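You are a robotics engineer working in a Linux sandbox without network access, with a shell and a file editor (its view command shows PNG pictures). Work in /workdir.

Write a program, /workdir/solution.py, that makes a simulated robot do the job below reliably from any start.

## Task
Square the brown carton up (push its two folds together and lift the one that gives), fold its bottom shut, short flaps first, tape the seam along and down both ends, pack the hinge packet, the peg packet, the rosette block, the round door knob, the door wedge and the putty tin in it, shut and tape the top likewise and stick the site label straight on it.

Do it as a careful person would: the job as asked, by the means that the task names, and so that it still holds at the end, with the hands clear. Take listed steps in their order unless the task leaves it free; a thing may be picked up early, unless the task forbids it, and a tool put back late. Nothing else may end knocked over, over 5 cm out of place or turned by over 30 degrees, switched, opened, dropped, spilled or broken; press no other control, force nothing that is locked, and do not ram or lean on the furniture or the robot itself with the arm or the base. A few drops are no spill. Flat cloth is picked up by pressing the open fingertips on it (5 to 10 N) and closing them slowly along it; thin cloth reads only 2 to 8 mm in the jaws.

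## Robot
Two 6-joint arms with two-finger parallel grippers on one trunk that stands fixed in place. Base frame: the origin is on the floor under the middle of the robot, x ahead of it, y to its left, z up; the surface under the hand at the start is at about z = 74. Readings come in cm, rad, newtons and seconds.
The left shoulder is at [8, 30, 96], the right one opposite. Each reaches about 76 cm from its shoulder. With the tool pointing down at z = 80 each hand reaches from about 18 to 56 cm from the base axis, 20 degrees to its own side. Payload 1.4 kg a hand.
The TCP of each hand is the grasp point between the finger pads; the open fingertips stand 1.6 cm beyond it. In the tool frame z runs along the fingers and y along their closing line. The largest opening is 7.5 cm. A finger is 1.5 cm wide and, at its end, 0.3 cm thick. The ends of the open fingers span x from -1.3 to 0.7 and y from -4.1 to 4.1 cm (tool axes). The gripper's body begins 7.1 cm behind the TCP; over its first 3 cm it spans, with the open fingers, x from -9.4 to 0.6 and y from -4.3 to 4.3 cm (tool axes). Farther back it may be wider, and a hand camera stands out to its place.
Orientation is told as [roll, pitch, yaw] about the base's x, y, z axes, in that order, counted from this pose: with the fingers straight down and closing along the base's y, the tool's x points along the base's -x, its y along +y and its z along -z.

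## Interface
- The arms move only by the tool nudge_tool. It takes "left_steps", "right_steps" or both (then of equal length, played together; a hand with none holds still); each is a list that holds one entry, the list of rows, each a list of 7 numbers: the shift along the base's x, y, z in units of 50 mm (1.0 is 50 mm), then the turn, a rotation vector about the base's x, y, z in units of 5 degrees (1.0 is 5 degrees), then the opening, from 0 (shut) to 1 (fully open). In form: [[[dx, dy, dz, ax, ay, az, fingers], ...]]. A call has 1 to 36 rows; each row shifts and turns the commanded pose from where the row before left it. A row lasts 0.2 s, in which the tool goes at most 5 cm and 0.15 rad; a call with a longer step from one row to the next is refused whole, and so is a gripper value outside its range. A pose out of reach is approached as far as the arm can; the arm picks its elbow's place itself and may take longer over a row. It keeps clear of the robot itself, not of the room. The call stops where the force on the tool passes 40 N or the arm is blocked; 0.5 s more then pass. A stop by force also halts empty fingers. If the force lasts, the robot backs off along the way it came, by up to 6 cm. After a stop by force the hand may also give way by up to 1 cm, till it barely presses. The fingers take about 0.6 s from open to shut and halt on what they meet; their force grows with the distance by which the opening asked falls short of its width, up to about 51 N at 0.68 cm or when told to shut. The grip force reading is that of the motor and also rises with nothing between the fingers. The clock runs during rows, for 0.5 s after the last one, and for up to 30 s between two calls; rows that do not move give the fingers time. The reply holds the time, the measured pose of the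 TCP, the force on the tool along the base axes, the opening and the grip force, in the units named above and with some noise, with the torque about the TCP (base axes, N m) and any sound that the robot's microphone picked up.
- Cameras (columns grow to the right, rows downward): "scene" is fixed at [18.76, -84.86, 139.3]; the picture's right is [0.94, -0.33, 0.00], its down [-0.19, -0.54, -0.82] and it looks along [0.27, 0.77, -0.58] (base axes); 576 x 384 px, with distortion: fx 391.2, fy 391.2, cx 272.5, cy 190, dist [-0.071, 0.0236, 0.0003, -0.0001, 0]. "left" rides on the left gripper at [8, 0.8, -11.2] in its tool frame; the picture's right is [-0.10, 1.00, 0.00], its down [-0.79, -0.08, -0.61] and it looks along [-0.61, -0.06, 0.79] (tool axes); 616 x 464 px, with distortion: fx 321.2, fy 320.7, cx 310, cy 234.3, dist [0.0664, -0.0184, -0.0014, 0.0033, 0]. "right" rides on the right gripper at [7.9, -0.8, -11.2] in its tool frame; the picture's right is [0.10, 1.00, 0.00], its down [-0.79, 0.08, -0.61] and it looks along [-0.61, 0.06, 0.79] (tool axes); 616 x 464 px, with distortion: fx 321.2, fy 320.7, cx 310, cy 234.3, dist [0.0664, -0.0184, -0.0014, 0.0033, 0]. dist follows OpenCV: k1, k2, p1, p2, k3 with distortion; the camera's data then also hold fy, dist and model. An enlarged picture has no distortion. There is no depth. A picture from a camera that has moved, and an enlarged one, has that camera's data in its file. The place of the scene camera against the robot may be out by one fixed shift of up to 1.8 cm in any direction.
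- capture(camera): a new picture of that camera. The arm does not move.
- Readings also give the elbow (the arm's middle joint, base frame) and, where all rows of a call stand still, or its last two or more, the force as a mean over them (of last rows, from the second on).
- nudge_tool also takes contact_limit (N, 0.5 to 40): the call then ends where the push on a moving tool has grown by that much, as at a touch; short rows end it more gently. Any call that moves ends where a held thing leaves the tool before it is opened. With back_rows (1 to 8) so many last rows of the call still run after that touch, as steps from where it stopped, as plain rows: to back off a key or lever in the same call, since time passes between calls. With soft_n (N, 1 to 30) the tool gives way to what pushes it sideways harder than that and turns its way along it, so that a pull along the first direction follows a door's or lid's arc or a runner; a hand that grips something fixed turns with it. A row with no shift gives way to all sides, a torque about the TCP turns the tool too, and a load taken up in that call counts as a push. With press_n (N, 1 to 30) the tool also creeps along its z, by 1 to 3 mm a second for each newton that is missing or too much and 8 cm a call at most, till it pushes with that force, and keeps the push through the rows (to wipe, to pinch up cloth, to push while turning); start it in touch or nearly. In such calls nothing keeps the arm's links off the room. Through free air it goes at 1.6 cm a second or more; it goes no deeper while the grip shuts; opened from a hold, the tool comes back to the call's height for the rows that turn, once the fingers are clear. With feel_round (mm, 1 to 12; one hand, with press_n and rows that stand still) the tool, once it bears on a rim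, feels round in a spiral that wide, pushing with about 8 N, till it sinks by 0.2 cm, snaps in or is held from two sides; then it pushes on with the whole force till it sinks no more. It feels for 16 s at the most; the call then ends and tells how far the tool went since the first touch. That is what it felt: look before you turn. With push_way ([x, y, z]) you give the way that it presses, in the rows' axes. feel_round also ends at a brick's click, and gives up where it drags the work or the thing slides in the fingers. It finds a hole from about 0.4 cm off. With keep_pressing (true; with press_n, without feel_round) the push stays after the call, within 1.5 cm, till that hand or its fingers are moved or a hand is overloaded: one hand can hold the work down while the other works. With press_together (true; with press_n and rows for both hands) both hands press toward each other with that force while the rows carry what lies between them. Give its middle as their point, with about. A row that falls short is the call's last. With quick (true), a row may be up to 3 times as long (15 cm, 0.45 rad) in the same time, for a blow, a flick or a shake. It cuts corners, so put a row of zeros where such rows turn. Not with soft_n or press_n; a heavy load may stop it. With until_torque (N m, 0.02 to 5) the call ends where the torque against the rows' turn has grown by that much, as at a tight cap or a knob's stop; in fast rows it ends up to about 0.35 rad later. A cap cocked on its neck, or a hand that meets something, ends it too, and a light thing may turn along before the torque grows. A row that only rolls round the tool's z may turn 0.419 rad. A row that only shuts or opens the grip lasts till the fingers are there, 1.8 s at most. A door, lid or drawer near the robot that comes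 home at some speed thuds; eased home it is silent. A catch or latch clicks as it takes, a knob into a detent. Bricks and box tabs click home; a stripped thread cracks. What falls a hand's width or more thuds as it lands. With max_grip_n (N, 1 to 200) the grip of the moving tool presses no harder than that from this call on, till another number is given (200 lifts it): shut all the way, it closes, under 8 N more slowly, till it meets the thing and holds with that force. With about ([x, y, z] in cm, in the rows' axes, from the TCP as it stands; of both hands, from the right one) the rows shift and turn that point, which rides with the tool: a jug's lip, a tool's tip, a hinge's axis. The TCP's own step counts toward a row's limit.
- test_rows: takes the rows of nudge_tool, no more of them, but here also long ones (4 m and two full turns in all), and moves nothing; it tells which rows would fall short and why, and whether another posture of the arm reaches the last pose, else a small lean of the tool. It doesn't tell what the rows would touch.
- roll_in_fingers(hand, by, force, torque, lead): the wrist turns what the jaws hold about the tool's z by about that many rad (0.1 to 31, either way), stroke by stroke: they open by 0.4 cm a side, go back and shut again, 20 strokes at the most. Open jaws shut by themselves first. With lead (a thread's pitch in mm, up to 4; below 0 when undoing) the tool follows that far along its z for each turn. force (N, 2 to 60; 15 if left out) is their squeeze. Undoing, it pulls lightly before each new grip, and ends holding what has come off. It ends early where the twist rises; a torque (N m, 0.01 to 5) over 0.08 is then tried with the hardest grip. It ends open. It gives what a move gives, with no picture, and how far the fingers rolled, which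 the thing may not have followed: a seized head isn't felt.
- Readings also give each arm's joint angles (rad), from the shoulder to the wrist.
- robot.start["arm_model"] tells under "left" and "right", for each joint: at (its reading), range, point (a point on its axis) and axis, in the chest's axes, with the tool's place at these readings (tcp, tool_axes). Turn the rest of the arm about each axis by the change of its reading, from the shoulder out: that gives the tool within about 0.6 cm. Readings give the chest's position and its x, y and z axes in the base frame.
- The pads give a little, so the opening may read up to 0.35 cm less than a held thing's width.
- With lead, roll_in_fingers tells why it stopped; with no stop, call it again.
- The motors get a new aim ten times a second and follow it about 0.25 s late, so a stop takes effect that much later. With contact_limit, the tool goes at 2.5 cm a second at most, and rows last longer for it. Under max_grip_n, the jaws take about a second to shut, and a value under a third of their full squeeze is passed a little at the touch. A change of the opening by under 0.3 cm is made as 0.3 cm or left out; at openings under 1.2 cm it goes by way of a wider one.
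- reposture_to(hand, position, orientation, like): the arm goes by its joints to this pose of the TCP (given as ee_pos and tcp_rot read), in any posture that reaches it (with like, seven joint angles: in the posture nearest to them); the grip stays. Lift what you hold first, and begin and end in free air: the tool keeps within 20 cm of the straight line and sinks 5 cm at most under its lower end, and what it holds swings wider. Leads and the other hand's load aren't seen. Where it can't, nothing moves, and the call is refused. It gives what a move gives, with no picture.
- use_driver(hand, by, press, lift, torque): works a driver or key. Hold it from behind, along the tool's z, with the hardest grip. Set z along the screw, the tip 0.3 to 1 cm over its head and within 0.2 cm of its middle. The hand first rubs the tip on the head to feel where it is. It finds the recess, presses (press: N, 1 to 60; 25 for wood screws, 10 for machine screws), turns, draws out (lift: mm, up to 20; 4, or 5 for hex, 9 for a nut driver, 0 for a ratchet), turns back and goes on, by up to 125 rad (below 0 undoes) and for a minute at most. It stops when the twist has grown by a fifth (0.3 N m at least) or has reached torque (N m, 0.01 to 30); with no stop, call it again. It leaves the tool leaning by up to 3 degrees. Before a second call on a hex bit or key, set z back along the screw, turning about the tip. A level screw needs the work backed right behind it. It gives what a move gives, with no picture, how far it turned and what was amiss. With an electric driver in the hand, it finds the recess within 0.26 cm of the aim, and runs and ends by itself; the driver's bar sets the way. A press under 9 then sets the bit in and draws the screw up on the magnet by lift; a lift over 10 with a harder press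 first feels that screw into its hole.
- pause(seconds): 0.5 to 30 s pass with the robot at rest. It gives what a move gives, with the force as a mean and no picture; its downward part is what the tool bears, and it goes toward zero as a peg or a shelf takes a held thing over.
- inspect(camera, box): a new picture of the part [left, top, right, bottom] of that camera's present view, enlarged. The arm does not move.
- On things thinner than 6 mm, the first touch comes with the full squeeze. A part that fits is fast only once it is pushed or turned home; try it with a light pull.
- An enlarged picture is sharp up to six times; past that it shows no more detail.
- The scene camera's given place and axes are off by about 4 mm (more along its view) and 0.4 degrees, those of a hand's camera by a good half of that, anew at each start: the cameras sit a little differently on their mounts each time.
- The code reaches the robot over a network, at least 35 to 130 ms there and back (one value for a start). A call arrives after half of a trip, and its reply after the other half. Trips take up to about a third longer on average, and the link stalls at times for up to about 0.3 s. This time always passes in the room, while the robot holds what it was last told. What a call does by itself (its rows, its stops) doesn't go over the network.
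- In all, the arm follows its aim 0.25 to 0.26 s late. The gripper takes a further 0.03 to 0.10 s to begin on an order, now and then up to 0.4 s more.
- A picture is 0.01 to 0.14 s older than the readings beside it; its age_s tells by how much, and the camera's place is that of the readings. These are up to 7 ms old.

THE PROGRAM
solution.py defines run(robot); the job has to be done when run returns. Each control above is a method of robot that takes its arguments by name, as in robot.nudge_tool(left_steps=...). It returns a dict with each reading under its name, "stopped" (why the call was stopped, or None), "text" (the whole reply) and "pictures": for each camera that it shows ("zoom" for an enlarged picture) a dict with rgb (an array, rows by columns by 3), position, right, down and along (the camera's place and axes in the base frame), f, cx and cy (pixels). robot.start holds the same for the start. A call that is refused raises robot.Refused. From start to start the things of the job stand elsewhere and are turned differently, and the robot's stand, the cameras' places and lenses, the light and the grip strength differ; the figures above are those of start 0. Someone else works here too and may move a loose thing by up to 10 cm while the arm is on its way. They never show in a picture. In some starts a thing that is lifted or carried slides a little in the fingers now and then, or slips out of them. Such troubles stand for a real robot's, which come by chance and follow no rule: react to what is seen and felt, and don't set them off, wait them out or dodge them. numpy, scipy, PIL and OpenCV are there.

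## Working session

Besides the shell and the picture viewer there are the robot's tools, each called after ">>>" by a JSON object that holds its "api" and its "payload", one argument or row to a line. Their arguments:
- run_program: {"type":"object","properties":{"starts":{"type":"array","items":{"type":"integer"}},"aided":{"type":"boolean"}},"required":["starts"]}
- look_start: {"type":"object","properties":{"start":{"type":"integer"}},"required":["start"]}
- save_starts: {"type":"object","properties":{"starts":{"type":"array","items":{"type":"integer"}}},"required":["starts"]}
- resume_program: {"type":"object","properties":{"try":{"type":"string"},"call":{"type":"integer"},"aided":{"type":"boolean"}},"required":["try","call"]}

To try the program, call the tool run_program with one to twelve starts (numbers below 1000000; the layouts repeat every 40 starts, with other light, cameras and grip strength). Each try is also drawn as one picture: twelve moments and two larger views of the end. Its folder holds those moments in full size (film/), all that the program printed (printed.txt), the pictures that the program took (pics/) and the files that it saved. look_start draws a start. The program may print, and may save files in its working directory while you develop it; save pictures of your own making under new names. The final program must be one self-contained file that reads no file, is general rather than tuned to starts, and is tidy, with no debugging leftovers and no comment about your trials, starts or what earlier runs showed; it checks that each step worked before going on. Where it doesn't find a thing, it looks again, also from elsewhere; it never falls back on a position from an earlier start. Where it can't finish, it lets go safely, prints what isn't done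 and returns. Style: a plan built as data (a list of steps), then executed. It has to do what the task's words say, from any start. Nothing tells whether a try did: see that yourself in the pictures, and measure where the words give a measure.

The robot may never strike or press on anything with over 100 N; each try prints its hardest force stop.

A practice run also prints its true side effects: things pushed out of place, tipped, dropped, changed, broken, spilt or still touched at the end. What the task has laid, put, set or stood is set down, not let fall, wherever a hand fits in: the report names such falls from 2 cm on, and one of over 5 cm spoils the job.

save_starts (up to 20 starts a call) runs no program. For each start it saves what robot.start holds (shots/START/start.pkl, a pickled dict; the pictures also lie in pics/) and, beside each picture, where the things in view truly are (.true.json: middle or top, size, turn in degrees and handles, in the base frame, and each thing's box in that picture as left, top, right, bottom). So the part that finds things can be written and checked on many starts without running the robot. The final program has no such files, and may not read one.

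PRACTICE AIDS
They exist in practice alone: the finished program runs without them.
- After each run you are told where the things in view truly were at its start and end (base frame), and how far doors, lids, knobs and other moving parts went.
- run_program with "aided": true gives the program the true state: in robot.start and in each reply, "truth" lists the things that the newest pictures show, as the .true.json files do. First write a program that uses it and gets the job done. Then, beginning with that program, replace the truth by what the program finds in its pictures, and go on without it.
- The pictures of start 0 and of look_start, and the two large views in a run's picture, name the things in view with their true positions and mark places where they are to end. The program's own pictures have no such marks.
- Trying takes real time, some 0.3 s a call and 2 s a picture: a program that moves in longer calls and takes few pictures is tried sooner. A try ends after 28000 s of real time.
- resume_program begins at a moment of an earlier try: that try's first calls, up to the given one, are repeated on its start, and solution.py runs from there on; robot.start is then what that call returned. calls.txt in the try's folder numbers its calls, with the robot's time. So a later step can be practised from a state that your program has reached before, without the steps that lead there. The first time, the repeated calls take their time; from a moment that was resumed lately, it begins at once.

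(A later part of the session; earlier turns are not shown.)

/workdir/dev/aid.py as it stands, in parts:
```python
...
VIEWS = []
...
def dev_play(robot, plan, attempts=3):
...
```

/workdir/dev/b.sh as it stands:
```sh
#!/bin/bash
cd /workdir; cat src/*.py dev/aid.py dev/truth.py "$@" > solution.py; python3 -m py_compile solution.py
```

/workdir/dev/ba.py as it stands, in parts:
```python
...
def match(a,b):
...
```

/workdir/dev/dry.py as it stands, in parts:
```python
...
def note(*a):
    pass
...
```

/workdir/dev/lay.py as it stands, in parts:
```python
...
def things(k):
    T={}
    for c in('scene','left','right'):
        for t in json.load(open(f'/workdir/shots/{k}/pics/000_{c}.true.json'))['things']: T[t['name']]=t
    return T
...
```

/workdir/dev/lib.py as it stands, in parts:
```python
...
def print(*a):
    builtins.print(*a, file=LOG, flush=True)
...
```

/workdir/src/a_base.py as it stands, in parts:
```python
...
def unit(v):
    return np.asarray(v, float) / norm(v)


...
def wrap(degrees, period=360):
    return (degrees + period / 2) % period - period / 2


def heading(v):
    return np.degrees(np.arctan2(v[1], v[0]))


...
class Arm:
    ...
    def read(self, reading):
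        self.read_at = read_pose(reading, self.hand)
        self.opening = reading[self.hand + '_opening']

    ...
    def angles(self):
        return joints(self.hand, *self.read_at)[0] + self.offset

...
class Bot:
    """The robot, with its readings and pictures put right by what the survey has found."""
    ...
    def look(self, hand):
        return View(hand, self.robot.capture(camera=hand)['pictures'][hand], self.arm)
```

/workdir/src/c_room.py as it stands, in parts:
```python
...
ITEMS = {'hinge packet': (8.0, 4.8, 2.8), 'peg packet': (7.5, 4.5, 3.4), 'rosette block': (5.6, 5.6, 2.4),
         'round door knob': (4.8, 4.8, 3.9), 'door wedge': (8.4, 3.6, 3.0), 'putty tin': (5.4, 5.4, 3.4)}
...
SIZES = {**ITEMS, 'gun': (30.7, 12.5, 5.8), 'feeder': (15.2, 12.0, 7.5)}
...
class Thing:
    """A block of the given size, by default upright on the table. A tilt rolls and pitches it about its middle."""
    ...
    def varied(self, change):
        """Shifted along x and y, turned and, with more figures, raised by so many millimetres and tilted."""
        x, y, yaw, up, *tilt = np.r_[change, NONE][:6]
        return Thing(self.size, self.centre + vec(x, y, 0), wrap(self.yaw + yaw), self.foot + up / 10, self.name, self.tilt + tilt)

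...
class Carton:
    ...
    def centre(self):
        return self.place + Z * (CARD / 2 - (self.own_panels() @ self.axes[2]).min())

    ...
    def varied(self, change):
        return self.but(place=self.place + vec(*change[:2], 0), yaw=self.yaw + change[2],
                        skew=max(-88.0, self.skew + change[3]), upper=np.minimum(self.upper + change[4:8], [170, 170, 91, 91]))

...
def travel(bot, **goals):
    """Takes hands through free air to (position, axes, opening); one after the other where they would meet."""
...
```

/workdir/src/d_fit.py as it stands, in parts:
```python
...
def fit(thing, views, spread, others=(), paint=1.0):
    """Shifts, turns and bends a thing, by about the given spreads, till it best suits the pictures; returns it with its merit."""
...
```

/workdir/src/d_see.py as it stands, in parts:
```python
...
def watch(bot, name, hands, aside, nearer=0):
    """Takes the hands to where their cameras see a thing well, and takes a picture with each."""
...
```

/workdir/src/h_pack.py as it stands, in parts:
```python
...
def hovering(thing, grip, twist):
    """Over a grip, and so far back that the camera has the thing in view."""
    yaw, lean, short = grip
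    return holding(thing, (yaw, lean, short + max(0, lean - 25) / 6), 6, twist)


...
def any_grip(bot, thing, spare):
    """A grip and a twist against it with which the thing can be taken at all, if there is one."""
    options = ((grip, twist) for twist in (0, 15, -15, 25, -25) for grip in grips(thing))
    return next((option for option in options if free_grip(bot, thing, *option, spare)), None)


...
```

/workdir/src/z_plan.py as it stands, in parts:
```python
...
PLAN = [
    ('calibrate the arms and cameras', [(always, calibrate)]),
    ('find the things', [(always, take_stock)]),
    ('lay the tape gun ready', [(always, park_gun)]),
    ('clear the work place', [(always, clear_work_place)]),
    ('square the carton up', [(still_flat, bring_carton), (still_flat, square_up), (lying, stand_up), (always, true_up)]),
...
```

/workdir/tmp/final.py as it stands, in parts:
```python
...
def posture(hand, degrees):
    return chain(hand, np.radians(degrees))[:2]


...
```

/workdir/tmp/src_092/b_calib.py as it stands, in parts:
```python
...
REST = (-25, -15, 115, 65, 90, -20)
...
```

```bash
cd /workdir; for d in runs/126_*; do grep -v "seen\|^==" $d/log.txt | cut -c1-230; done
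```

```text
tf [ 0.72  0.27 -3.14] edges [ 30. -72.  53.]
door wedge [73.65 29.74 75.5 ] [ 0.05  0.   -0.   -0.1   0.    0.02]
arrived        t=85.7 dpitch=-13.2 m=0.00 q [11. 57. 32. 63. 94.  6.] read [ 8.  56.3  0.  32.7 68.4 93.5  4.8] F [-6.3, -0.2, -2.5] [0.04, 0.07, -0.05]
0.5 s          t=87.1 dpitch=  0.1 m=0.11 q [11. 57. 32. 60. 94.  6.] read [ 8.2 57.3  0.  32.1 66.1 93.7  5.4] F [4.9, -1.7, 1.5] [-0.04, 0.02, -0.04]
2 s            t=89.9 dpitch=  1.2 m=0.11 q [11. 58. 32. 61. 94.  6.] read [ 8.2 57.2  0.  32.7 66.1 93.7  5.4] F [4.9, -0.3, 1.5] [-0.03, 0.03, -0.09]
pitch 3        t=91.0 dpitch= -5.6 m=0.10 q [11. 61. 21. 68. 93.  6.] read [ 8.1 61.4  0.  20.6 74.5 93.2  5.4] F [-3.5, -0.3, 0.9] [0.01, -0.09, -0.02]
pitch -3       t=92.1 dpitch=  1.2 m=0.10 q [11. 49. 46. 54. 94.  6.] read [ 8.3 49.4  0.  45.7 59.9 94.   5.3] F [6.3, -0.9, 1.7] [-0.02, 0.06, -0.01]
pitch 0        t=93.2 dpitch=  0.7 m=0.11 q [11. 55. 34. 59. 94.  6.] read [ 8.1 55.3  0.  34.5 64.8 93.5  5.3] F [-5.1, 0.0, -1.8] [0.01, -0.03, 0.0]
arrived        t=100.1 dpitch=-14.6 m=0.07 q [ 7. 56. 34. 61. 86. -6.] read [ 4.  56.3  0.  33.7 67.3 85.9 -6.9] F [-1.6, 0.9, -0.7] [0.03, 0.05, -0.02]
0.5 s          t=101.5 dpitch= -1.4 m=0.11 q [ 7. 57. 32. 61. 86. -6.] read [ 4.1 56.5  0.  31.7 66.7 85.9 -6.7] F [4.4, -0.4, 2.1] [0.03, 0.05, -0.05]
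2 s            t=104.4 dpitch=  1.3 m=0.11 q [ 7. 57. 32. 61. 86. -6.] read [ 4.1 56.5  0.  32.2 66.6 85.9 -6.7] F [3.4, -0.8, 2.1] [0.03, 0.05, -0.01]
pitch 3        t=105.4 dpitch= -6.6 m=0.10 q [ 7. 62. 19. 69. 87. -6.] read [ 4.1 62.4  0.  18.9 75.4 86.7 -6.8] F [-2.3, 0.6, 1.0] [-0.02, -0.06, 0.01]
pitch -3       t=106.8 dpitch=  1.4 m=0.10 q [ 6. 49. 46. 53. 86. -6.] read [ 3.7 48.9  0.  45.9 58.7 86.  -6.6] F [5.6, -1.3, 2.0] [0.02, 0.07, 0.0]
pitch 0        t=108.1 dpitch=  1.0 m=0.11 q [ 6. 57. 31. 62. 87. -6.] read [ 3.8 57.4  0.  30.7 68.2 86.5 -6.7] F [-1.1, 0.0, -0.1] [-0.04, -0.08, 0.0]
arrived        t=114.8 dpitch=-12.6 m=0.08 q [ 9. 56. 33. 62. 90.  0.] read [ 6.3 56.2  0.  33.7 67.3 90.3 -0.8] F [0.0, 0.1, 0.0] [-0.01, 0.09, -0.01]
0.5 s          t=116.2 dpitch=  0.9 m=0.11 q [ 9. 56. 33. 60. 90.  0.] read [ 6.3 56.2  0.  32.6 66.4 90.3 -0.6] F [4.0, -0.2, 2.1] [0.02, 0.05, -0.05]
2 s            t=119.2 dpitch=  1.4 m=0.11 q [ 9. 56. 33. 61. 90.  0.] read [ 6.3 56.2  0.  33.  66.4 90.3 -0.6] F [2.7, -0.6, 1.4] [0.0, 0.06, -0.06]
pitch 3        t=120.3 dpitch= -5.2 m=0.10 q [ 9. 61. 22. 68. 91.  0.] read [ 6.3 61.2  0.  21.3 74.3 90.4 -0.7] F [-3.0, 0.7, 0.1] [-0.03, -0.04, -0.07]
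pitch -3       t=121.5 dpitch=  2.0 m=0.12 q [ 9. 48. 47. 52. 91.  0.] read [ 6.2 48.   0.  47.4 57.7 90.4 -0.6] F [4.0, 0.1, 1.3] [-0.01, 0.07, -0.06]
pitch 0        t=122.6 dpitch=  1.3 m=0.11 q [ 9. 54. 36. 59. 91.  0.] read [ 6.3 54.2  0.  36.1 64.7 90.4 -0.6] F [-6.0, 0.0, -1.7] [-0.03, -0.04, -0.06]
ALL DONE
tf [-1.15  1.12 -2.19] edges [ 28. -50.  74.]
hinge packet [65.47 44.98 75.4 ] [ 0.02  0.01  0.01 -0.03  0.01  0.02]
arrived        t=89.0 dpitch=  0.0 m=-0.27 q [11. 56. 33. 61. 94.  6.] read [ 9.3 55.1  0.  32.2 63.5 93.2  4.8] F [-4.1, -0.1, -2.0] [0.06, 0.05, -0.06]
0.5 s          t=90.4 dpitch=  0.0 m=-0.27 q [11. 56. 33. 61. 94.  6.] read [ 9.6 55.4  0.  32.1 63.2 93.4  5.5] F [-4.5, 1.7, -0.6] [-0.02, 0.07, -0.06]
2 s            t=93.2 dpitch=  0.0 m=-0.27 q [11. 56. 33. 61. 94.  6.] read [ 9.6 55.4  0.  32.  63.2 93.4  5.6] F [-3.9, 0.7, -0.9] [-0.01, 0.08, -0.03]
pitch 3        t=94.2 dpitch=  0.0 m=-0.27 q [11. 63. 18. 70. 93.  7.] read [ 9.4 61.9  0.  18.7 71.2 92.9  5.5] F [-1.6, 0.4, 0.1] [0.02, -0.03, -0.01]
pitch -3       t=95.5 dpitch=  0.0 m=-0.27 q [11. 50. 45. 55. 94.  6.] read [ 9.7 50.   0.  44.2 56.5 93.7  5.5] F [5.8, -1.8, 2.0] [-0.04, 0.04, -0.01]
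pitch 0        t=96.5 dpitch=  0.0 m=-0.27 q [11. 55. 32. 59. 94.  6.] read [ 9.4 54.5  0.  31.3 61.3 93.2  5.3] F [-4.5, 0.8, -0.8] [0.01, -0.04, -0.02]
arrived        t=103.4 dpitch=  0.0 m=-0.27 q [ 7. 56. 32. 62. 86. -6.] read [ 5.4 56.   0.  30.5 64.5 86.  -7. ] F [-6.0, 0.7, -2.0] [0.04, 0.06, 0.01]
0.5 s          t=104.8 dpitch=  0.0 m=-0.27 q [ 7. 56. 31. 62. 86. -6.] read [ 5.5 56.2  0.  30.1 64.5 86.  -6.9] F [-7.2, 0.1, -0.9] [0.07, 0.05, -0.02]
2 s            t=107.6 dpitch=  0.0 m=-0.27 q [ 7. 57. 31. 62. 86. -6.] read [ 5.5 56.3  0.  30.  64.4 85.9 -6.9] F [-5.7, 0.1, -1.8] [0.05, 0.07, -0.02]
pitch 3        t=108.7 dpitch=  0.0 m=-0.27 q [ 7. 62. 18. 70. 87. -6.] read [ 5.5 61.1  0.  19.  71.6 86.5 -7. ] F [-3.9, 0.9, 0.5] [-0.04, -0.07, 0.01]
pitch -3       t=109.9 dpitch=  0.0 m=-0.27 q [ 6. 50. 45. 55. 86. -6.] read [ 5.2 49.5  0.  44.8 56.4 85.9 -6.9] F [6.3, -1.1, 2.3] [0.06, 0.06, 0.0]
pitch 0        t=110.9 dpitch=  0.0 m=-0.27 q [ 7. 53. 34. 58. 87. -6.] read [ 5.2 53.1  0.  33.4 60.2 86.3 -6.8] F [-5.4, 0.0, -0.8] [-0.05, -0.08, -0.03]
arrived        t=117.5 dpitch=  0.0 m=-0.27 q [ 9. 56. 32. 62. 90. -0.] read [ 7.2 55.3  0.  31.  64.3 89.9 -1.4] F [-5.2, -0.3, -1.2] [0.05, 0.05, -0.01]
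0.5 s          t=119.0 dpitch=  0.0 m=-0.27 q [ 9. 56. 32. 62. 90.  0.] read [ 7.4 55.6  0.  30.6 64.2 89.9 -0.9] F [-4.5, 0.8, -1.0] [0.03, 0.07, -0.03]
2 s            t=121.8 dpitch=  0.0 m=-0.27 q [ 9. 56. 31. 62. 90.  0.] read [ 7.4 55.6  0.  30.5 64.2 89.9 -0.9] F [-3.7, -0.1, -0.6] [-0.02, 0.08, -0.02]
pitch 3        t=122.8 dpitch=  0.0 m=-0.27 q [ 9. 61. 21. 68. 90.  0.] read [ 7.4 61.3  0.  18.1 71.4 89.9 -0.9] F [-2.6, 1.4, -0.1] [-0.04, -0.06, -0.01]
pitch -3       t=123.8 dpitch=  0.0 m=-0.27 q [ 9. 51. 46. 56. 90.  0.] read [ 7.4 50.   0.  45.4 58.2 89.9 -0.9] F [5.9, -0.9, 0.4] [0.0, 0.01, -0.05]
pitch 0        t=125.0 dpitch=  0.0 m=-0.27 q [ 9. 55. 34. 60. 90.  0.] read [ 7.4 54.3  0.  33.3 62.  90.  -0.7] F [-3.2, 0.0, -1.5] [0.01, -0.03, -0.04]
ALL DONE
```

```bash
cd /workdir; cat > tmp/q5.py <<'E'
import glob,re,numpy as np
E=[]
for f in sorted(glob.glob('/workdir/runs/12[0-3]_*/log.txt')+glob.glob('/workdir/runs/11[5-9]_*/log.txt')):
    L=open(f).read().split('\n')
    for i,l in enumerate(L):
        m=re.match(r'\s+seen (.*?) ?\[ *([-\d.]+) +([-\d.]+) *\].* m=([-\d.]+).*err \[ *([-\d.]+) +([-\d.]+) *\]',l)
        if m:
            e=np.hypot(float(m[5]),float(m[6])); E.append((m[1],e,float(m[4])))
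            if e>0.9 and float(m[4])>0 and m[1] not in('xy=',): print(f[14:26],i,l[3:130])
for n in set(e[0] for e in E):
    x=np.array([e[1] for e in E if e[0]==n and e[2]>0]); print(n,len(x),np.percentile(x,[50,90,99,100]).round(2))
E
python3 tmp/q5.py | tail -50
```

```text
117_start45/ 6 seen gun [ 47.  -12.5] -6 m=0.09[ 0.52  0.75 50.54] | err [0.9 0.1] -1
117_start67/ 207 seen peg packet [31.7 44.7] 92 m=0.14[ 0.93  0.91 12.19] | err [-0.2  1.4] 0
117_start67/ 354 seen gun [ 29.4 -56.9] 16 m=0.09[ 0.49  0.83 47.39] | err [ 1.7 -0.1] -1
117_start81/ 3 seen round door knob [69.7 29.9] 0 m=0.03[  0.26   0.63 111.17] | err [-1.   0.5] 0
117_start81/ 162 seen rosette block [61.4 28.8] -68 m=0.04[ 0.35  0.55 19.4 ] | err [3.2 1.7] 1
117_start83/ 179 seen door wedge [48.1 55. ] -120 m=0.11[ 0.53  0.94 23.78] | err [1.4 0.7] -1
117_start83/ 353 seen gun [ 50.1 -53.8] 37 m=0.09[ 0.46  0.85 36.06] | err [-1. -1.] 0
118_start12/ 9 seen peg packet [41.1 37.9] 44 m=0.12[ 0.9   0.75 23.65] | err [1.  0.3] -0
118_start12/ 42 seen putty tin [50.7 31.7] 0 m=0.12[ 0.88  0.77 16.77] | err [1.7 0. ] 0
118_start3/l 56 seen round door knob [57.9 31.4] 172 m=0.06[ 0.3   0.69 27.79] | err [ 1.  -0.1] -0
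118_start3/l 57 seen round door knob [58.2 31.3] 171 m=0.08[ 0.37  0.8  26.7 ] | err [ 1.3 -0.2] 0
118_start5/l 23 seen door wedge [20.8 75.8] -6 m=0.01[ 0.25  0.54 10.37] | err [35.  24.9] -33
119_start120 354 seen gun [ 26.7 -63.8] 16 m=0.08[ 0.4   0.79 47.43] | err [1.2 0.4] -1
119_start122 6 seen gun [ 56.  -18.9] 6 m=0.07[ 0.39  0.7  52.85] | err [ 1.1 -0.1] -0
119_start124 12 seen putty tin [61.3 13.6] 0 m=0.12[ 0.88  0.68 16.11] | err [-0.7  1.6] -0
119_start128 193 seen door wedge [53.2 26.3] 175 m=0.09[ 0.48  0.87 21.36] | err [ 6.  -0.2] 0
119_start131 349 seen gun [ 50.2 -11.1] -77 m=0.09[ 0.56  0.77 67.47] | err [1.8 5. ] -89
119_start131 354 seen gun [ 50.2 -11.7] -72 m=0.09[ 0.54  0.75 45.85] | err [1.8 4.4] -84
119_start131 355 seen gun [ 50.2 -11.7] -71 m=0.09[ 0.54  0.75 44.55] | err [1.8 4.5] -84
119_start131 363 seen gun [ 50.2 -11.8] -72 m=0.09[ 0.52  0.76 44.48] | err [1.8 4.4] -84
119_start131 364 seen gun [ 50.2 -11.7] -72 m=0.09[ 0.52  0.76 44.5 ] | err [1.8 4.4] -84
119_start131 372 seen gun [ 50.1 -11.8] -71 m=0.09[ 0.51  0.76 46.65] | err [1.7 4.3] -84
119_start131 373 seen gun [ 50.2 -11.7] -72 m=0.08[ 0.49  0.75 45.84] | err [1.8 4.4] -84
119_start135 194 seen rosette block [39.4 63.7] -0 m=0.12[ 0.68  0.94 12.64] | err [-0.   1.5] -4
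122_start1/l 3 seen round door knob [69.9 29.9] 0 m=0.06[  0.33   0.68 105.84] | err [-0.9  0.6] -0
122_start4/l 45 seen door wedge [52.1 39. ] -16 m=0.12[ 0.72  0.88 21.43] | err [1.2 0.1] -1
122_start4/l 51 seen door wedge [52.7 39.1] -16 m=0.10[ 0.54  0.87 24.71] | err [1.8 0.2] -0
122_start4/l 111 seen door wedge [36.7 51.6] 10 m=0.09[ 0.48  0.81 80.33] | err [ 0.5 -0.8] -21
123_start169 6 seen gun [ 60.3 -13. ] -6 m=0.07[ 0.36  0.77 42.99] | err [ 1.2 -0.3] 1
123_start169 234 seen round door knob [40.6 53. ] 0 m=0.10[ 0.81  0.61 25.73] | err [0.2 1.1] 0
123_start170 6 seen gun [ 55.  -23.2] 7 m=0.07[ 0.35  0.79 53.12] | err [1.7 0.2] 0
123_start170 181 seen door wedge [63.9  1.3] 110 m=0.11[ 0.56  0.9  30.04] | err [ 0.6 -0.8] -2
123_start170 352 seen gun [ 31.8 -53.1] 11 m=0.08[ 0.42  0.79 49.91] | err [2.7 0.4] -0
123_start172 63 seen gun [ 23. -58.] -0 m=0.09[ 0.43  0.84 68.95] | err [ 0.7 -0.6] 3
123_start172 120 seen gun [ 23.1 -58. ] 1 m=0.08[ 0.4   0.83 71.88] | err [ 0.8 -0.5] 3
123_start173 6 seen gun [ 54.  -36.7] 5 m=0.08[ 0.38  0.78 53.32] | err [1.5 0.2] 0
123_start173 170 seen door wedge [43.9 34.7] -150 m=0.11[ 0.59  0.96 23.66] | err [0.5 0.8] 2
123_start173 209 seen round door knob [47.2 26.4] 0 m=0.11[ 0.81  0.68 25.38] | err [ 0.6 -2.4] 0
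123_start173 334 seen gun [ 30.  -64.8] 24 m=0.08[ 0.43  0.81 41.02] | err [1.7 0.5] 3
123_start174 412 seen gun [ 47.7 -56.9] 35 m=0.05[ 0.27  0.74 32.34] | err [-0.9 -0.5] 2
123_start186 341 seen gun [ 54.3 -44.4] 48 m=0.09[ 0.44  0.84 36.23] | err [-0.9 -1.1] 1
feeder 28 [0.22 0.59 0.97 1.  ]
door wedge 197 [ 0.32  0.71  2.41 42.95]
peg packet 66 [0.36 0.6  1.24 1.41]
rosette block 81 [0.41 0.72 1.92 3.62]
putty tin 80 [0.44 0.73 1.71 1.75]
hinge packet 49 [0.3  0.5  0.72 0.82]
gun 429 [0.36 0.78 4.75 5.31]
xy= 1242 [0.22 0.58 1.12 3.57]
round door knob 69 [0.41 0.74 1.69 2.47]
```

```bash
cd /workdir/runs; p(){ sed -n "$(($2-1)),$(($2+5))p" $1/log.txt | cut -c1-170; echo; }; p 119_start128 193; p 123_start173 209; p 123_start170 352; p 118_start12 42; p 119_start124 12; p 123_start169 234
```

```text
   <down> t=673 door   err [ 0.1 -0. ] dz 1.2 yaw 0 tilt 1 op 3.55
put in door wedge (180, 45, 0.0)
   seen door wedge [53.2 26.3] 175 m=0.09[ 0.48  0.87 21.36] | err [ 6.  -0.2] 0
   seen door wedge [47.9 26.6] 176 m=0.12[ 0.64  0.98 19.97] | err [0.7 0.1] 1
sunk -1.1
[low] t=702 l p=[48.3 26.8 75.6] dp=[0.8 0.2 0.3] dR=[ 0. -2.  0.] P=[-2.1  0.1  2.5] op=3.55 q=[  5  34 133 -34  91   0] lag=[-1  1 -1 -1  0 -1]
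   <shut> t=702 door   err [-0.6  0.2] dz 0.0 yaw 0 tilt 0 op 3.55

   seen xy=[39.7  0.1] yaw=1 skew=1 up=[ 0 -1  0  1] m=0.07[  0.31   0.78 174.72] | err [-0.2 -0. ] 1 sk -1 fl [ 0 -1 -1  0] lo [90 90 90 90]
put in round door knob (0, 5, 0.0)
   seen round door knob [47.2 26.4] 0 m=0.11[ 0.81  0.68 25.38] | err [ 0.6 -2.4] 0
   seen round door knob [45.2 34. ] 0 m=0.10[ 0.69  0.68 24.73] | err [-0.6  0.3] 0
   seen round door knob [45.5 34. ] 0 m=0.12[ 0.87  0.69 26.54] | err [-0.2  0.2] 0
sunk -0.91
[low] t=768 l p=[45.2 34.  75.5] dp=[-0.3  0.1 -0.1] dR=[-0.  1.  0.] P=[ 0.9 -0.4 -0.3] op=4.55 q=[-5 47 92 37 90 -5] lag=[ 0 -1 -1  0  0  0]

== 52 make_room_for_gun t=1215.1 call=611 cpu=3 mb=519
   seen gun [ 29.1 -53.9] 13 m=0.08[ 0.42  0.8  70.86] | err [ 0.  -0.3] 2
   seen gun [ 31.8 -53.1] 11 m=0.08[ 0.42  0.79 49.91] | err [2.7 0.4] -0
   seen gun [ 29.1 -53.5] 11 m=0.09[ 0.5   0.75 66.41] | err [0.1 0. ] 0
   <taken> t=1239  centre err [-0.1  0.4 -0. ] rot [ 0. -0.  1.]
   <over> t=1247  centre err [-0.6  0.5  0. ] rot [-0.  1.  1.]
   <laid>  off [0.9 0.6 0. ] yaw 3.96 tilt 0

RESULT rosette block False 0
== 7 mend t=282.3 call=170 cpu=0 mb=482
   seen putty tin [50.7 31.7] 0 m=0.12[ 0.88  0.77 16.77] | err [1.7 0. ] 0
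sunk -1.38
[low] t=301 l p=[50.  31.6 75. ] dp=[-0.5 -0.1 -0.2] dR=[ 0.  1. -1.] P=[ 1.2  0.1 -1.1] op=0.0 q=[-2 45 97 19 90 -2] lag=[ 0 -1  0  0  0  0]
   <shut> t=301 putty  err [-6.1  0.8] dz 0.0 yaw 0 tilt 0 op 0.0
FAILED in 8 topple t=301 call=184 Trouble('the putty tin is not rightly in the fingers')  | lift:2018 < take:2046 < topple:2748

== 2 park_gun t=104.8 call=51 cpu=2 mb=454
set by putty tin (0, 25, 0.0) 0 [51.82 34.01 75.7 ] 5
   seen putty tin [61.3 13.6] 0 m=0.12[ 0.88  0.68 16.11] | err [-0.7  1.6] -0
   seen putty tin [63.2  9.7] 0 m=0.11[ 0.78  0.68 17.46] | err [-0.  0.] -0
== 3 clear_work_place t=111.0 call=54 cpu=1 mb=454
touch {'left': (0, 15, 0), 'right': (0, 15, 0)} [2.425, 2.425]
   seen xy=[42.3  1.7] yaw=2 skew=-88 up=[0 0 0 0] m=0.09[  0.34   0.98 141.17] | err [-0.4  0.4] -0 sk 0 fl [0 0 0 0] lo [0 0 0 0]

   seen xy=[43.3  1.8] yaw=4 skew=1 up=[-4 -3  2 -1] m=0.08[  0.46   0.72 199.41] | err [0.1 0. ] 0 sk -1 fl [-2 -3  1 -2] lo [90 90 90 90]
put in round door knob (0, 10, 0.0)
   seen round door knob [40.6 53. ] 0 m=0.10[ 0.81  0.61 25.73] | err [0.2 1.1] 0
   seen round door knob [39.7 50.8] 0 m=0.09[ 0.62  0.67 28.1 ] | err [0.1 0.2] 0
   seen round door knob [39.8 50.9] 0 m=0.12[ 0.84  0.76 25.3 ] | err [0.2 0.2] 0
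sunk -0.45
[low] t=967 l p=[39.9 50.7 76. ] dp=[ 0.2 -0.2 -0.1] dR=[-0. -0. -1.] P=[-0.   0.5  1.6] op=4.54 q=[-30  42  99  31  84 -31] lag=[ 0 -2  0  0 -1 -1]
```

```bash
cd /workdir; cat > dev/x14.py <<'E'
def rate(bot, name, v):
    t = bot.things[name]
    f, m = max((fit(t.varied([dx, 0, 0]), [v], [3, 3, 5]) for dx in (0, -4)), key=lambda r: r[1])
    a, b = unit(t.centre - v.eye), unit(f.centre - v.eye)
    return f'{np.degrees(np.arcsin(b[2]) - np.arcsin(a[2])):5.1f}/{wrap(heading(b) - heading(a)):4.1f}' + '?' * int(m < 0)
def series(bot, name, tag):
    V = [bot.look('left') for _ in range(8)]
    note(tag, np.degrees(bot.left.angles()).round(), ' '.join(f'[{v.t - V[0].t:.2f}] {rate(bot, name, v)}' for v in V))
def far(bot):
    name = max(ITEMS, key=lambda n: bot.things[n].centre[0]); note(name, bot.things[name].centre, bot.left.offset)
    bot.things['ghost'] = Thing(SIZES['putty tin'], (78, 19.3), name='putty tin')
    plain, extra = Bot.move, [0]
    def move(b, *a, **k): plain(b, *a, **{**k, 'rest': extra[0]})
    bot.move = types.MethodType(move, bot)
    for extra[0] in (0, 1, 2, 4):
        travel(bot, left=(*posture('left', REST), 1))
        watch(bot, 'ghost', ['left'], 35, 10); VIEWS[-1].first = 1
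        note('first', rate(bot, name, VIEWS[-1])) if extra[0] else 0
        series(bot, name, f'rest {extra[0]}')
    del bot.things['ghost']
    for extra[0] in (0, 2):
      for name in ('door wedge', 'putty tin', 'rosette block'):
        grip = any_grip(bot, bot.things[name], 0.2)
        if grip:
            travel(bot, left=(*posture('left', REST), 1))
            travel(bot, left=(*hovering(bot.things[name], *grip), 1)); series(bot, name, f'hover {name[:5]} rest {extra[0]}')
def run(robot): dev_play(robot, PLAN[:2] + [('far', [(always, far)])], 1)
E
dev/b.sh dev/x14.py
```

```text
(no output)
```

>>> {"api": "run_program", "payload": {
  "starts": [222],
  "aided": true
}}

```text
start 222: the program ran to its end; ended at 183 s after 143 calls; force stops 0; side effects: none; picture: runs/127_start222/film.png
truly, at the start (base frame, cm): brown carton middle [47.1, 1.4, 74.2], turned -97.0 degrees; hinge packet middle [41.7, 24.5, 75.4], turned -31.0 degrees; brown carton inside top [42.7, 1.9, 82.8], turned -97.0 degrees; peg packet middle [41.4, 39.2, 75.7], turned 99.0 degrees; rosette block middle [53.9, 31.0, 75.2], turned -66.0 degrees; round door knob middle [72.1, 23.1, 75.9], turned -94.0 degrees; door wedge middle [71.3, 33.0, 75.5], turned 173.0 degrees; putty tin middle [56.5, 40.9, 75.7], turned 75.0 degrees; site label middle [52.5, -53.5, 81.5], turned -72.0 degrees; brown carton back bottom flap middle [35.7, -14.4, 75.2], turned to 0.0 degrees (shut 90.0, open 0.0); brown carton front bottom flap middle [37.8, 2.5, 74.2], turned to 0.0 degrees (shut 90.0, open 0.0); brown carton right bottom flap middle [35.7, -17.9, 74.5], turned to -0.0 degrees (shut 90.0, open 0.0); brown carton left bottom flap middle [38.6, 5.9, 74.9],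 turned to 0.0 degrees (shut 90.0, open 0.0); brown carton back wall middle [45.0, -15.5, 75.2], turned to 178.0 degrees (shut 90.0, open 0.0); brown carton right wall middle [44.6, -19.0, 74.5], turned to 2.0 degrees (shut 90.0, open 0.0); brown carton left wall middle [47.5, 4.9, 74.9], turned to 2.0 degrees (shut 90.0, open 0.0)
truly, at the end (base frame, cm): hinge packet middle [41.7, 24.5, 75.4], turned -31.0 degrees; peg packet middle [41.4, 39.2, 75.7], turned 99.0 degrees; rosette block middle [53.9, 31.0, 75.2], turned -66.0 degrees; round door knob middle [72.1, 23.1, 75.9], turned -94.0 degrees; door wedge middle [71.3, 33.0, 75.5], turned 173.0 degrees; putty tin middle [56.5, 40.9, 75.7], turned 75.0 degrees; site label middle [52.5, -53.5, 81.5], turned -72.0 degrees; brown carton right bottom flap middle [35.7, -17.9, 74.5], turned to -0.0 degrees (shut 90.0, open 0.0); brown carton back bottom flap middle [35.7, -14.4, 75.2], turned to 0.0 degrees (shut 90.0, open 0.0); brown carton right wall middle [44.6, -19.0, 74.5], turned to 2.0 degrees (shut 90.0, open 0.0); label feeder middle [55.0, -52.7, 77.7], turned -72.0 degrees; brown carton back wall middle [45.0, -15.5, 75.2], turned to 178.0 degrees (shut 90.0, open 0.0); blue tape gun middle [58.0, -34.0, 76.9], turned 5.0 degrees; brown carton right top flap middle [53.5, -20.1, 74.5], turned to -0.0 degrees (shut 90.0, open 0.0); brown carton back top flap middle [54.3, -16.6, 75.2], turned to 0.0 degrees (shut 90.0, open 0.0)
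truly, parts that move: brown carton back bottom flap turns from 90 (shut) to 0 (open) degrees: 0 at the start, 0 to 0 on the way, 0 at the end; brown carton front bottom flap turns from 90 (shut) to 0 (open) degrees: 0 at the start, 0 to 0 on the way, 0 at the end; brown carton right bottom flap turns from 90 (shut) to 0 (open) degrees: -0 at the start, -0 to -0 on the way, -0 at the end; brown carton left bottom flap turns from 90 (shut) to 0 (open) degrees: 0 at the start, 0 to 0 on the way, 0 at the end; brown carton back wall turns from 90 (shut) to 0 (open) degrees: 178 at the start, 178 to 178 on the way, 178 at the end; brown carton right wall turns from 90 (shut) to 0 (open) degrees: 2 at the start, 2 to 2 on the way, 2 at the end; brown carton left wall turns from 90 (shut) to 0 (open) degrees: 2 at the start, 2 to 2 on the way, 2 at the end; brown carton right top flap turns from 90 (shut) to 0 (open) degrees: -0 at the start, -0 to -0 on the way, -0 at the end
```

```bash
cd /workdir; for d in runs/127_*; do grep -v "seen\|^==" $d/log.txt | cut -c1-260; done
```

```text
tf [ 0.71  0.21 -3.06] edges [ 29. -72.  53.]
door wedge [73.64 29.74 75.5 ] [ 0.05  0.   -0.   -0.1   0.    0.02]
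rest 0 [11. 56. 33. 62. 94.  6.] [0.00] -12.1/ 7.1 [0.00] -11.7/ 7.3 [0.00] -10.9/ 6.7 [0.00]  -9.0/ 5.2 [0.00]  -8.6/ 4.9 [0.00]  -9.2/ 5.8 [0.00]  -8.8/ 5.5 [0.00]  -7.9/ 4.8
first -12.4/ 7.2
rest 1 [11. 56. 34. 62. 94.  6.] [0.00] -10.6/ 6.2 [0.00] -10.1/ 5.8 [0.00]  -9.1/ 5.3 [0.00]  -7.1/ 3.9 [0.00]  -7.1/ 4.0 [0.00]  -6.8/ 4.0 [0.00]  -6.2/ 3.6 [0.00]  -5.2/ 2.9
first -11.9/ 7.1
rest 2 [11. 56. 32. 62. 94.  6.] [0.00]  -9.5/ 5.5 [0.00]  -8.4/ 4.7 [0.00]  -8.2/ 4.8 [0.00]  -8.3/ 4.7 [0.00]  -7.7/ 4.3 [0.00]  -7.2/ 3.9 [0.00]  -6.4/ 3.4 [0.00]  -5.8/ 3.0
first  -8.4/ 4.9
rest 4 [11. 57. 31. 61. 94.  6.] [0.00]  -5.8/ 3.1 [0.00]  -5.2/ 2.6 [0.00]  -4.1/ 2.1 [0.00]  -3.5/ 1.7 [0.00]  -1.1/ 0.3 [0.00]  -0.6/ 0.0 [0.00]   0.2/-0.3 [0.00]   0.7/-0.5
hover door  rest 0 [-2. 56. 74. -1. 80. -7.] [0.00]   0.1/ 0.1 [0.00]   0.4/ 0.1 [0.00]   0.2/ 0.1 [0.00]   0.1/ 0.1 [0.00]   0.0/-0.1 [0.00]  -0.0/-0.0 [0.00]  -0.0/-0.1 [0.00]  -0.0/-0.1
hover putty rest 0 [-9. 59. 52. 49. 87. -9.] [0.00]  -1.0/-1.1 [0.00]  -0.2/-1.0 [0.00]   0.5/-0.4 [0.00]   1.0/-0.4 [0.00]   1.0/-0.4 [0.00]   1.0/-0.4 [0.00]   1.0/-0.4 [0.00]   1.0/-0.4
hover roset rest 0 [ 2. 49. 72. 42. 97. 20.] [0.00]   0.7/-0.3 [0.00]   0.9/-0.5 [0.00]   0.5/-0.4 [0.00]   0.4/-0.4 [0.00]   0.4/-0.4 [0.00]   0.4/-0.4 [0.00]   0.4/-0.4 [0.00]   0.4/-0.4
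hover door  rest 2 [-2. 56. 74. -4. 79. -7.] [0.00]  -0.0/-0.1 [0.00]  -0.0/ 0.0 [0.00]  -0.0/ 0.0 [0.00]  -0.0/ 0.0 [0.00]  -0.0/-0.1 [0.00]  -0.0/-0.0 [0.00]  -0.0/-0.0 [0.00]  -0.0/-0.0
hover putty rest 2 [-9. 59. 50. 49. 86. -9.] [0.00]   0.9/-0.5 [0.00]   0.9/-0.4 [0.00]   0.9/-0.5 [0.00]   1.0/-0.4 [0.00]   1.0/-0.4 [0.00]   1.0/-0.4 [0.00]   1.0/-0.5 [0.00]   1.0/-0.4
hover roset rest 2 [ 3. 49. 71. 41. 98. 22.] [0.00]   0.4/-0.5 [0.00]   0.4/-0.5 [0.00]   0.4/-0.5 [0.00]   0.4/-0.5 [0.00]   0.4/-0.5 [0.00]   0.4/-0.5 [0.00]   0.4/-0.5 [0.00]   0.4/-0.5
ALL DONE
```

```bash
cd /workdir; sed -n 110,210p src/b_calib.py | grep -n -A32 "^SURVEY" | cut -c1-170; grep -n "\.look(" src/*.py | cut -c1-170
```

```text
67:SURVEY = [(25, 30, 65, 70, 105, 35), (25, -10, 100, 70, 85, 75), (-25, 15, 115, 65, 45, 95), (10, 10, 125, 10, 55, 75),
68-          (25, 35, 85, 70, 125, -65), (-20, 25, 60, 75, 85, -90), (20, 20, 75, 75, 75, -70),
69-          (25, -15, 120, 55, 80, -95), (-20, -5, 125, 40, 90, -45), (-40, 10, 80, 65, 85, -25), (-45, -5, 95, 82, 90, -45)]
70-REST = (-25, -15, 115, 65, 90, -20)
71-ASIDE = (-50, -15, 115, 65, 90, -20)
72-
73-
74-def posture(hand, degrees):
75-    return chain(hand, np.radians(degrees))[:2]
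76-
77-
78-def to_posture(bot, degrees, opening=1.0):
79-    bot.both(lambda h: [(*pose, opening) for pose in swing(h, bot.arm[h].aim, posture(h, degrees), 3)],
80-             step=4.5, turn_step=0.14, rest=1)
81-
82-
83-def calibrate(bot):
84-    """Looks over the table from many postures and finds from the pictures what the readings are off by."""
85-    views = []
86-    to_posture(bot, REST)
87-    for degrees in SURVEY:
88-        to_posture(bot, degrees)
89-        views += [bot.look(h) for h in HANDS]
90-    found, agreeing = adjust(views)
91-    require(agreeing > 150, 'the pictures of the table do not fit together')
92-    for arm, (offset, mount) in zip(bot.arm.values(), found):
93-        own = [view for view in views if view.camera == arm.hand]
94-        arm.offset, arm.mount, arm.table = offset, mount, table_tones(own)
95-        arm.aim = arm.pose()
96-        for view in own:
97-            view.table = arm.table
98-    bot.known['survey'] = views
99-    to_posture(bot, REST)
src/b_calib.py:198:        views += [bot.look(h) for h in HANDS]
src/d_see.py:124:            views += [bot.look(h) for h in poses]
src/d_see.py:183:    return [bot.look(h) for h in hands]
src/d_see.py:241:        if not refit(bot, name, [bot.look(h) for h in hover]) or not alike(before, bot.things[name], period):
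src/g_tape.py:174:    view, (p, R), (shift, axes) = bot.look('left'), bot.right.pose(), bot.known['gun in hand']
src/i_label.py:78:        views.append(bot.look('left'))
```

```bash
cd /workdir/runs; grep -H "has slipped" 1[012][0-9]_*/log.txt | grep FAILED | sed 's,/log.txt:FAILED in , ,; s,Trouble(.the ,,; s, has slipped from the fingers.),,; s,lose:[0-9]* < send:[0-9]* < send:[0-9]* < ,,; s,:[0-9]*,,g' | cut -c1-170 | tail -50
```

```text
101_start13 39 lay_tape t=968 call=420 gun  | move < travel < lay_tape
111_start87 30 pack_one t=810 call=437 hinge packet  | move < travel < approach < put_in < pack_one
111_start89 31 pack_one t=756 call=375 peg packet  | move < travel < approach < put_in < pack_one
111_start89 38 fetch_gun t=1045 call=537 gun  | move < go < take_gun < fetch_gun
111_start90 28 pack_one t=563 call=267 hinge packet  | move < travel < approach < put_in < pack_one
111_start99 29 pack_one t=788 call=393 rosette block  | move < travel < approach < put_in < pack_one
113_start22 22 lay_tape t=413 call=191 gun  | move < travel < lay_tape
113_start24 29 pack_one t=646 call=325 door wedge  | move < go < take < put_in < pack_one
113_start24 33 pack_one t=940 call=506 putty tin  | move < go < take < put_in < pack_one
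113_start26 53 return_gun t=1182 call=592 gun  | move < go < lay_gun < return_gun
116_start45 29 pack_one t=627 call=303 door wedge  | move < travel < approach < put_in < pack_one
116_start45 30 pack_one t=744 call=382 peg packet  | move < travel < approach < put_in < pack_one
116_start62 28 pack_one t=565 call=279 rosette block  | move < travel < approach < put_in < pack_one
117_start40 29 pack_one t=606 call=298 door wedge  | move < travel < approach < put_in < pack_one
117_start40 29 pack_one t=696 call=353 door wedge  | move < travel < approach < put_in < pack_one
117_start45 33 pack_one t=879 call=459 putty tin  | move < go < take < set_by < bring_nearer < pack_one
117_start67 28 pack_one t=588 call=271 hinge packet  | move < travel < approach < put_in < pack_one
118_start12 6 topple t=210 call=122 rosette block  | move < go < lift < take < topple
118_start9 9 mend t=425 call=263 putty tin  | move < travel < set_down < turn_up < bring_nearer < mend
119_start131 55 return_gun t=1219 call=582 gun  | move < travel < lay_gun < return_gun
119_start139 34 pack_one t=858 call=445 putty tin  | move < go < lift < take < put_in < pack_one
123_start169 2 park_gun t=102 call=45 gun  | move < go < take_gun < park_gun
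123_start172 53 return_gun t=1263 call=590 gun  | settle < move < go < lay_gun < return_gun
125_start222 2 far t=101 call=49 round door knob  | move < travel < set_down < set_by < bring_nearer < far
```

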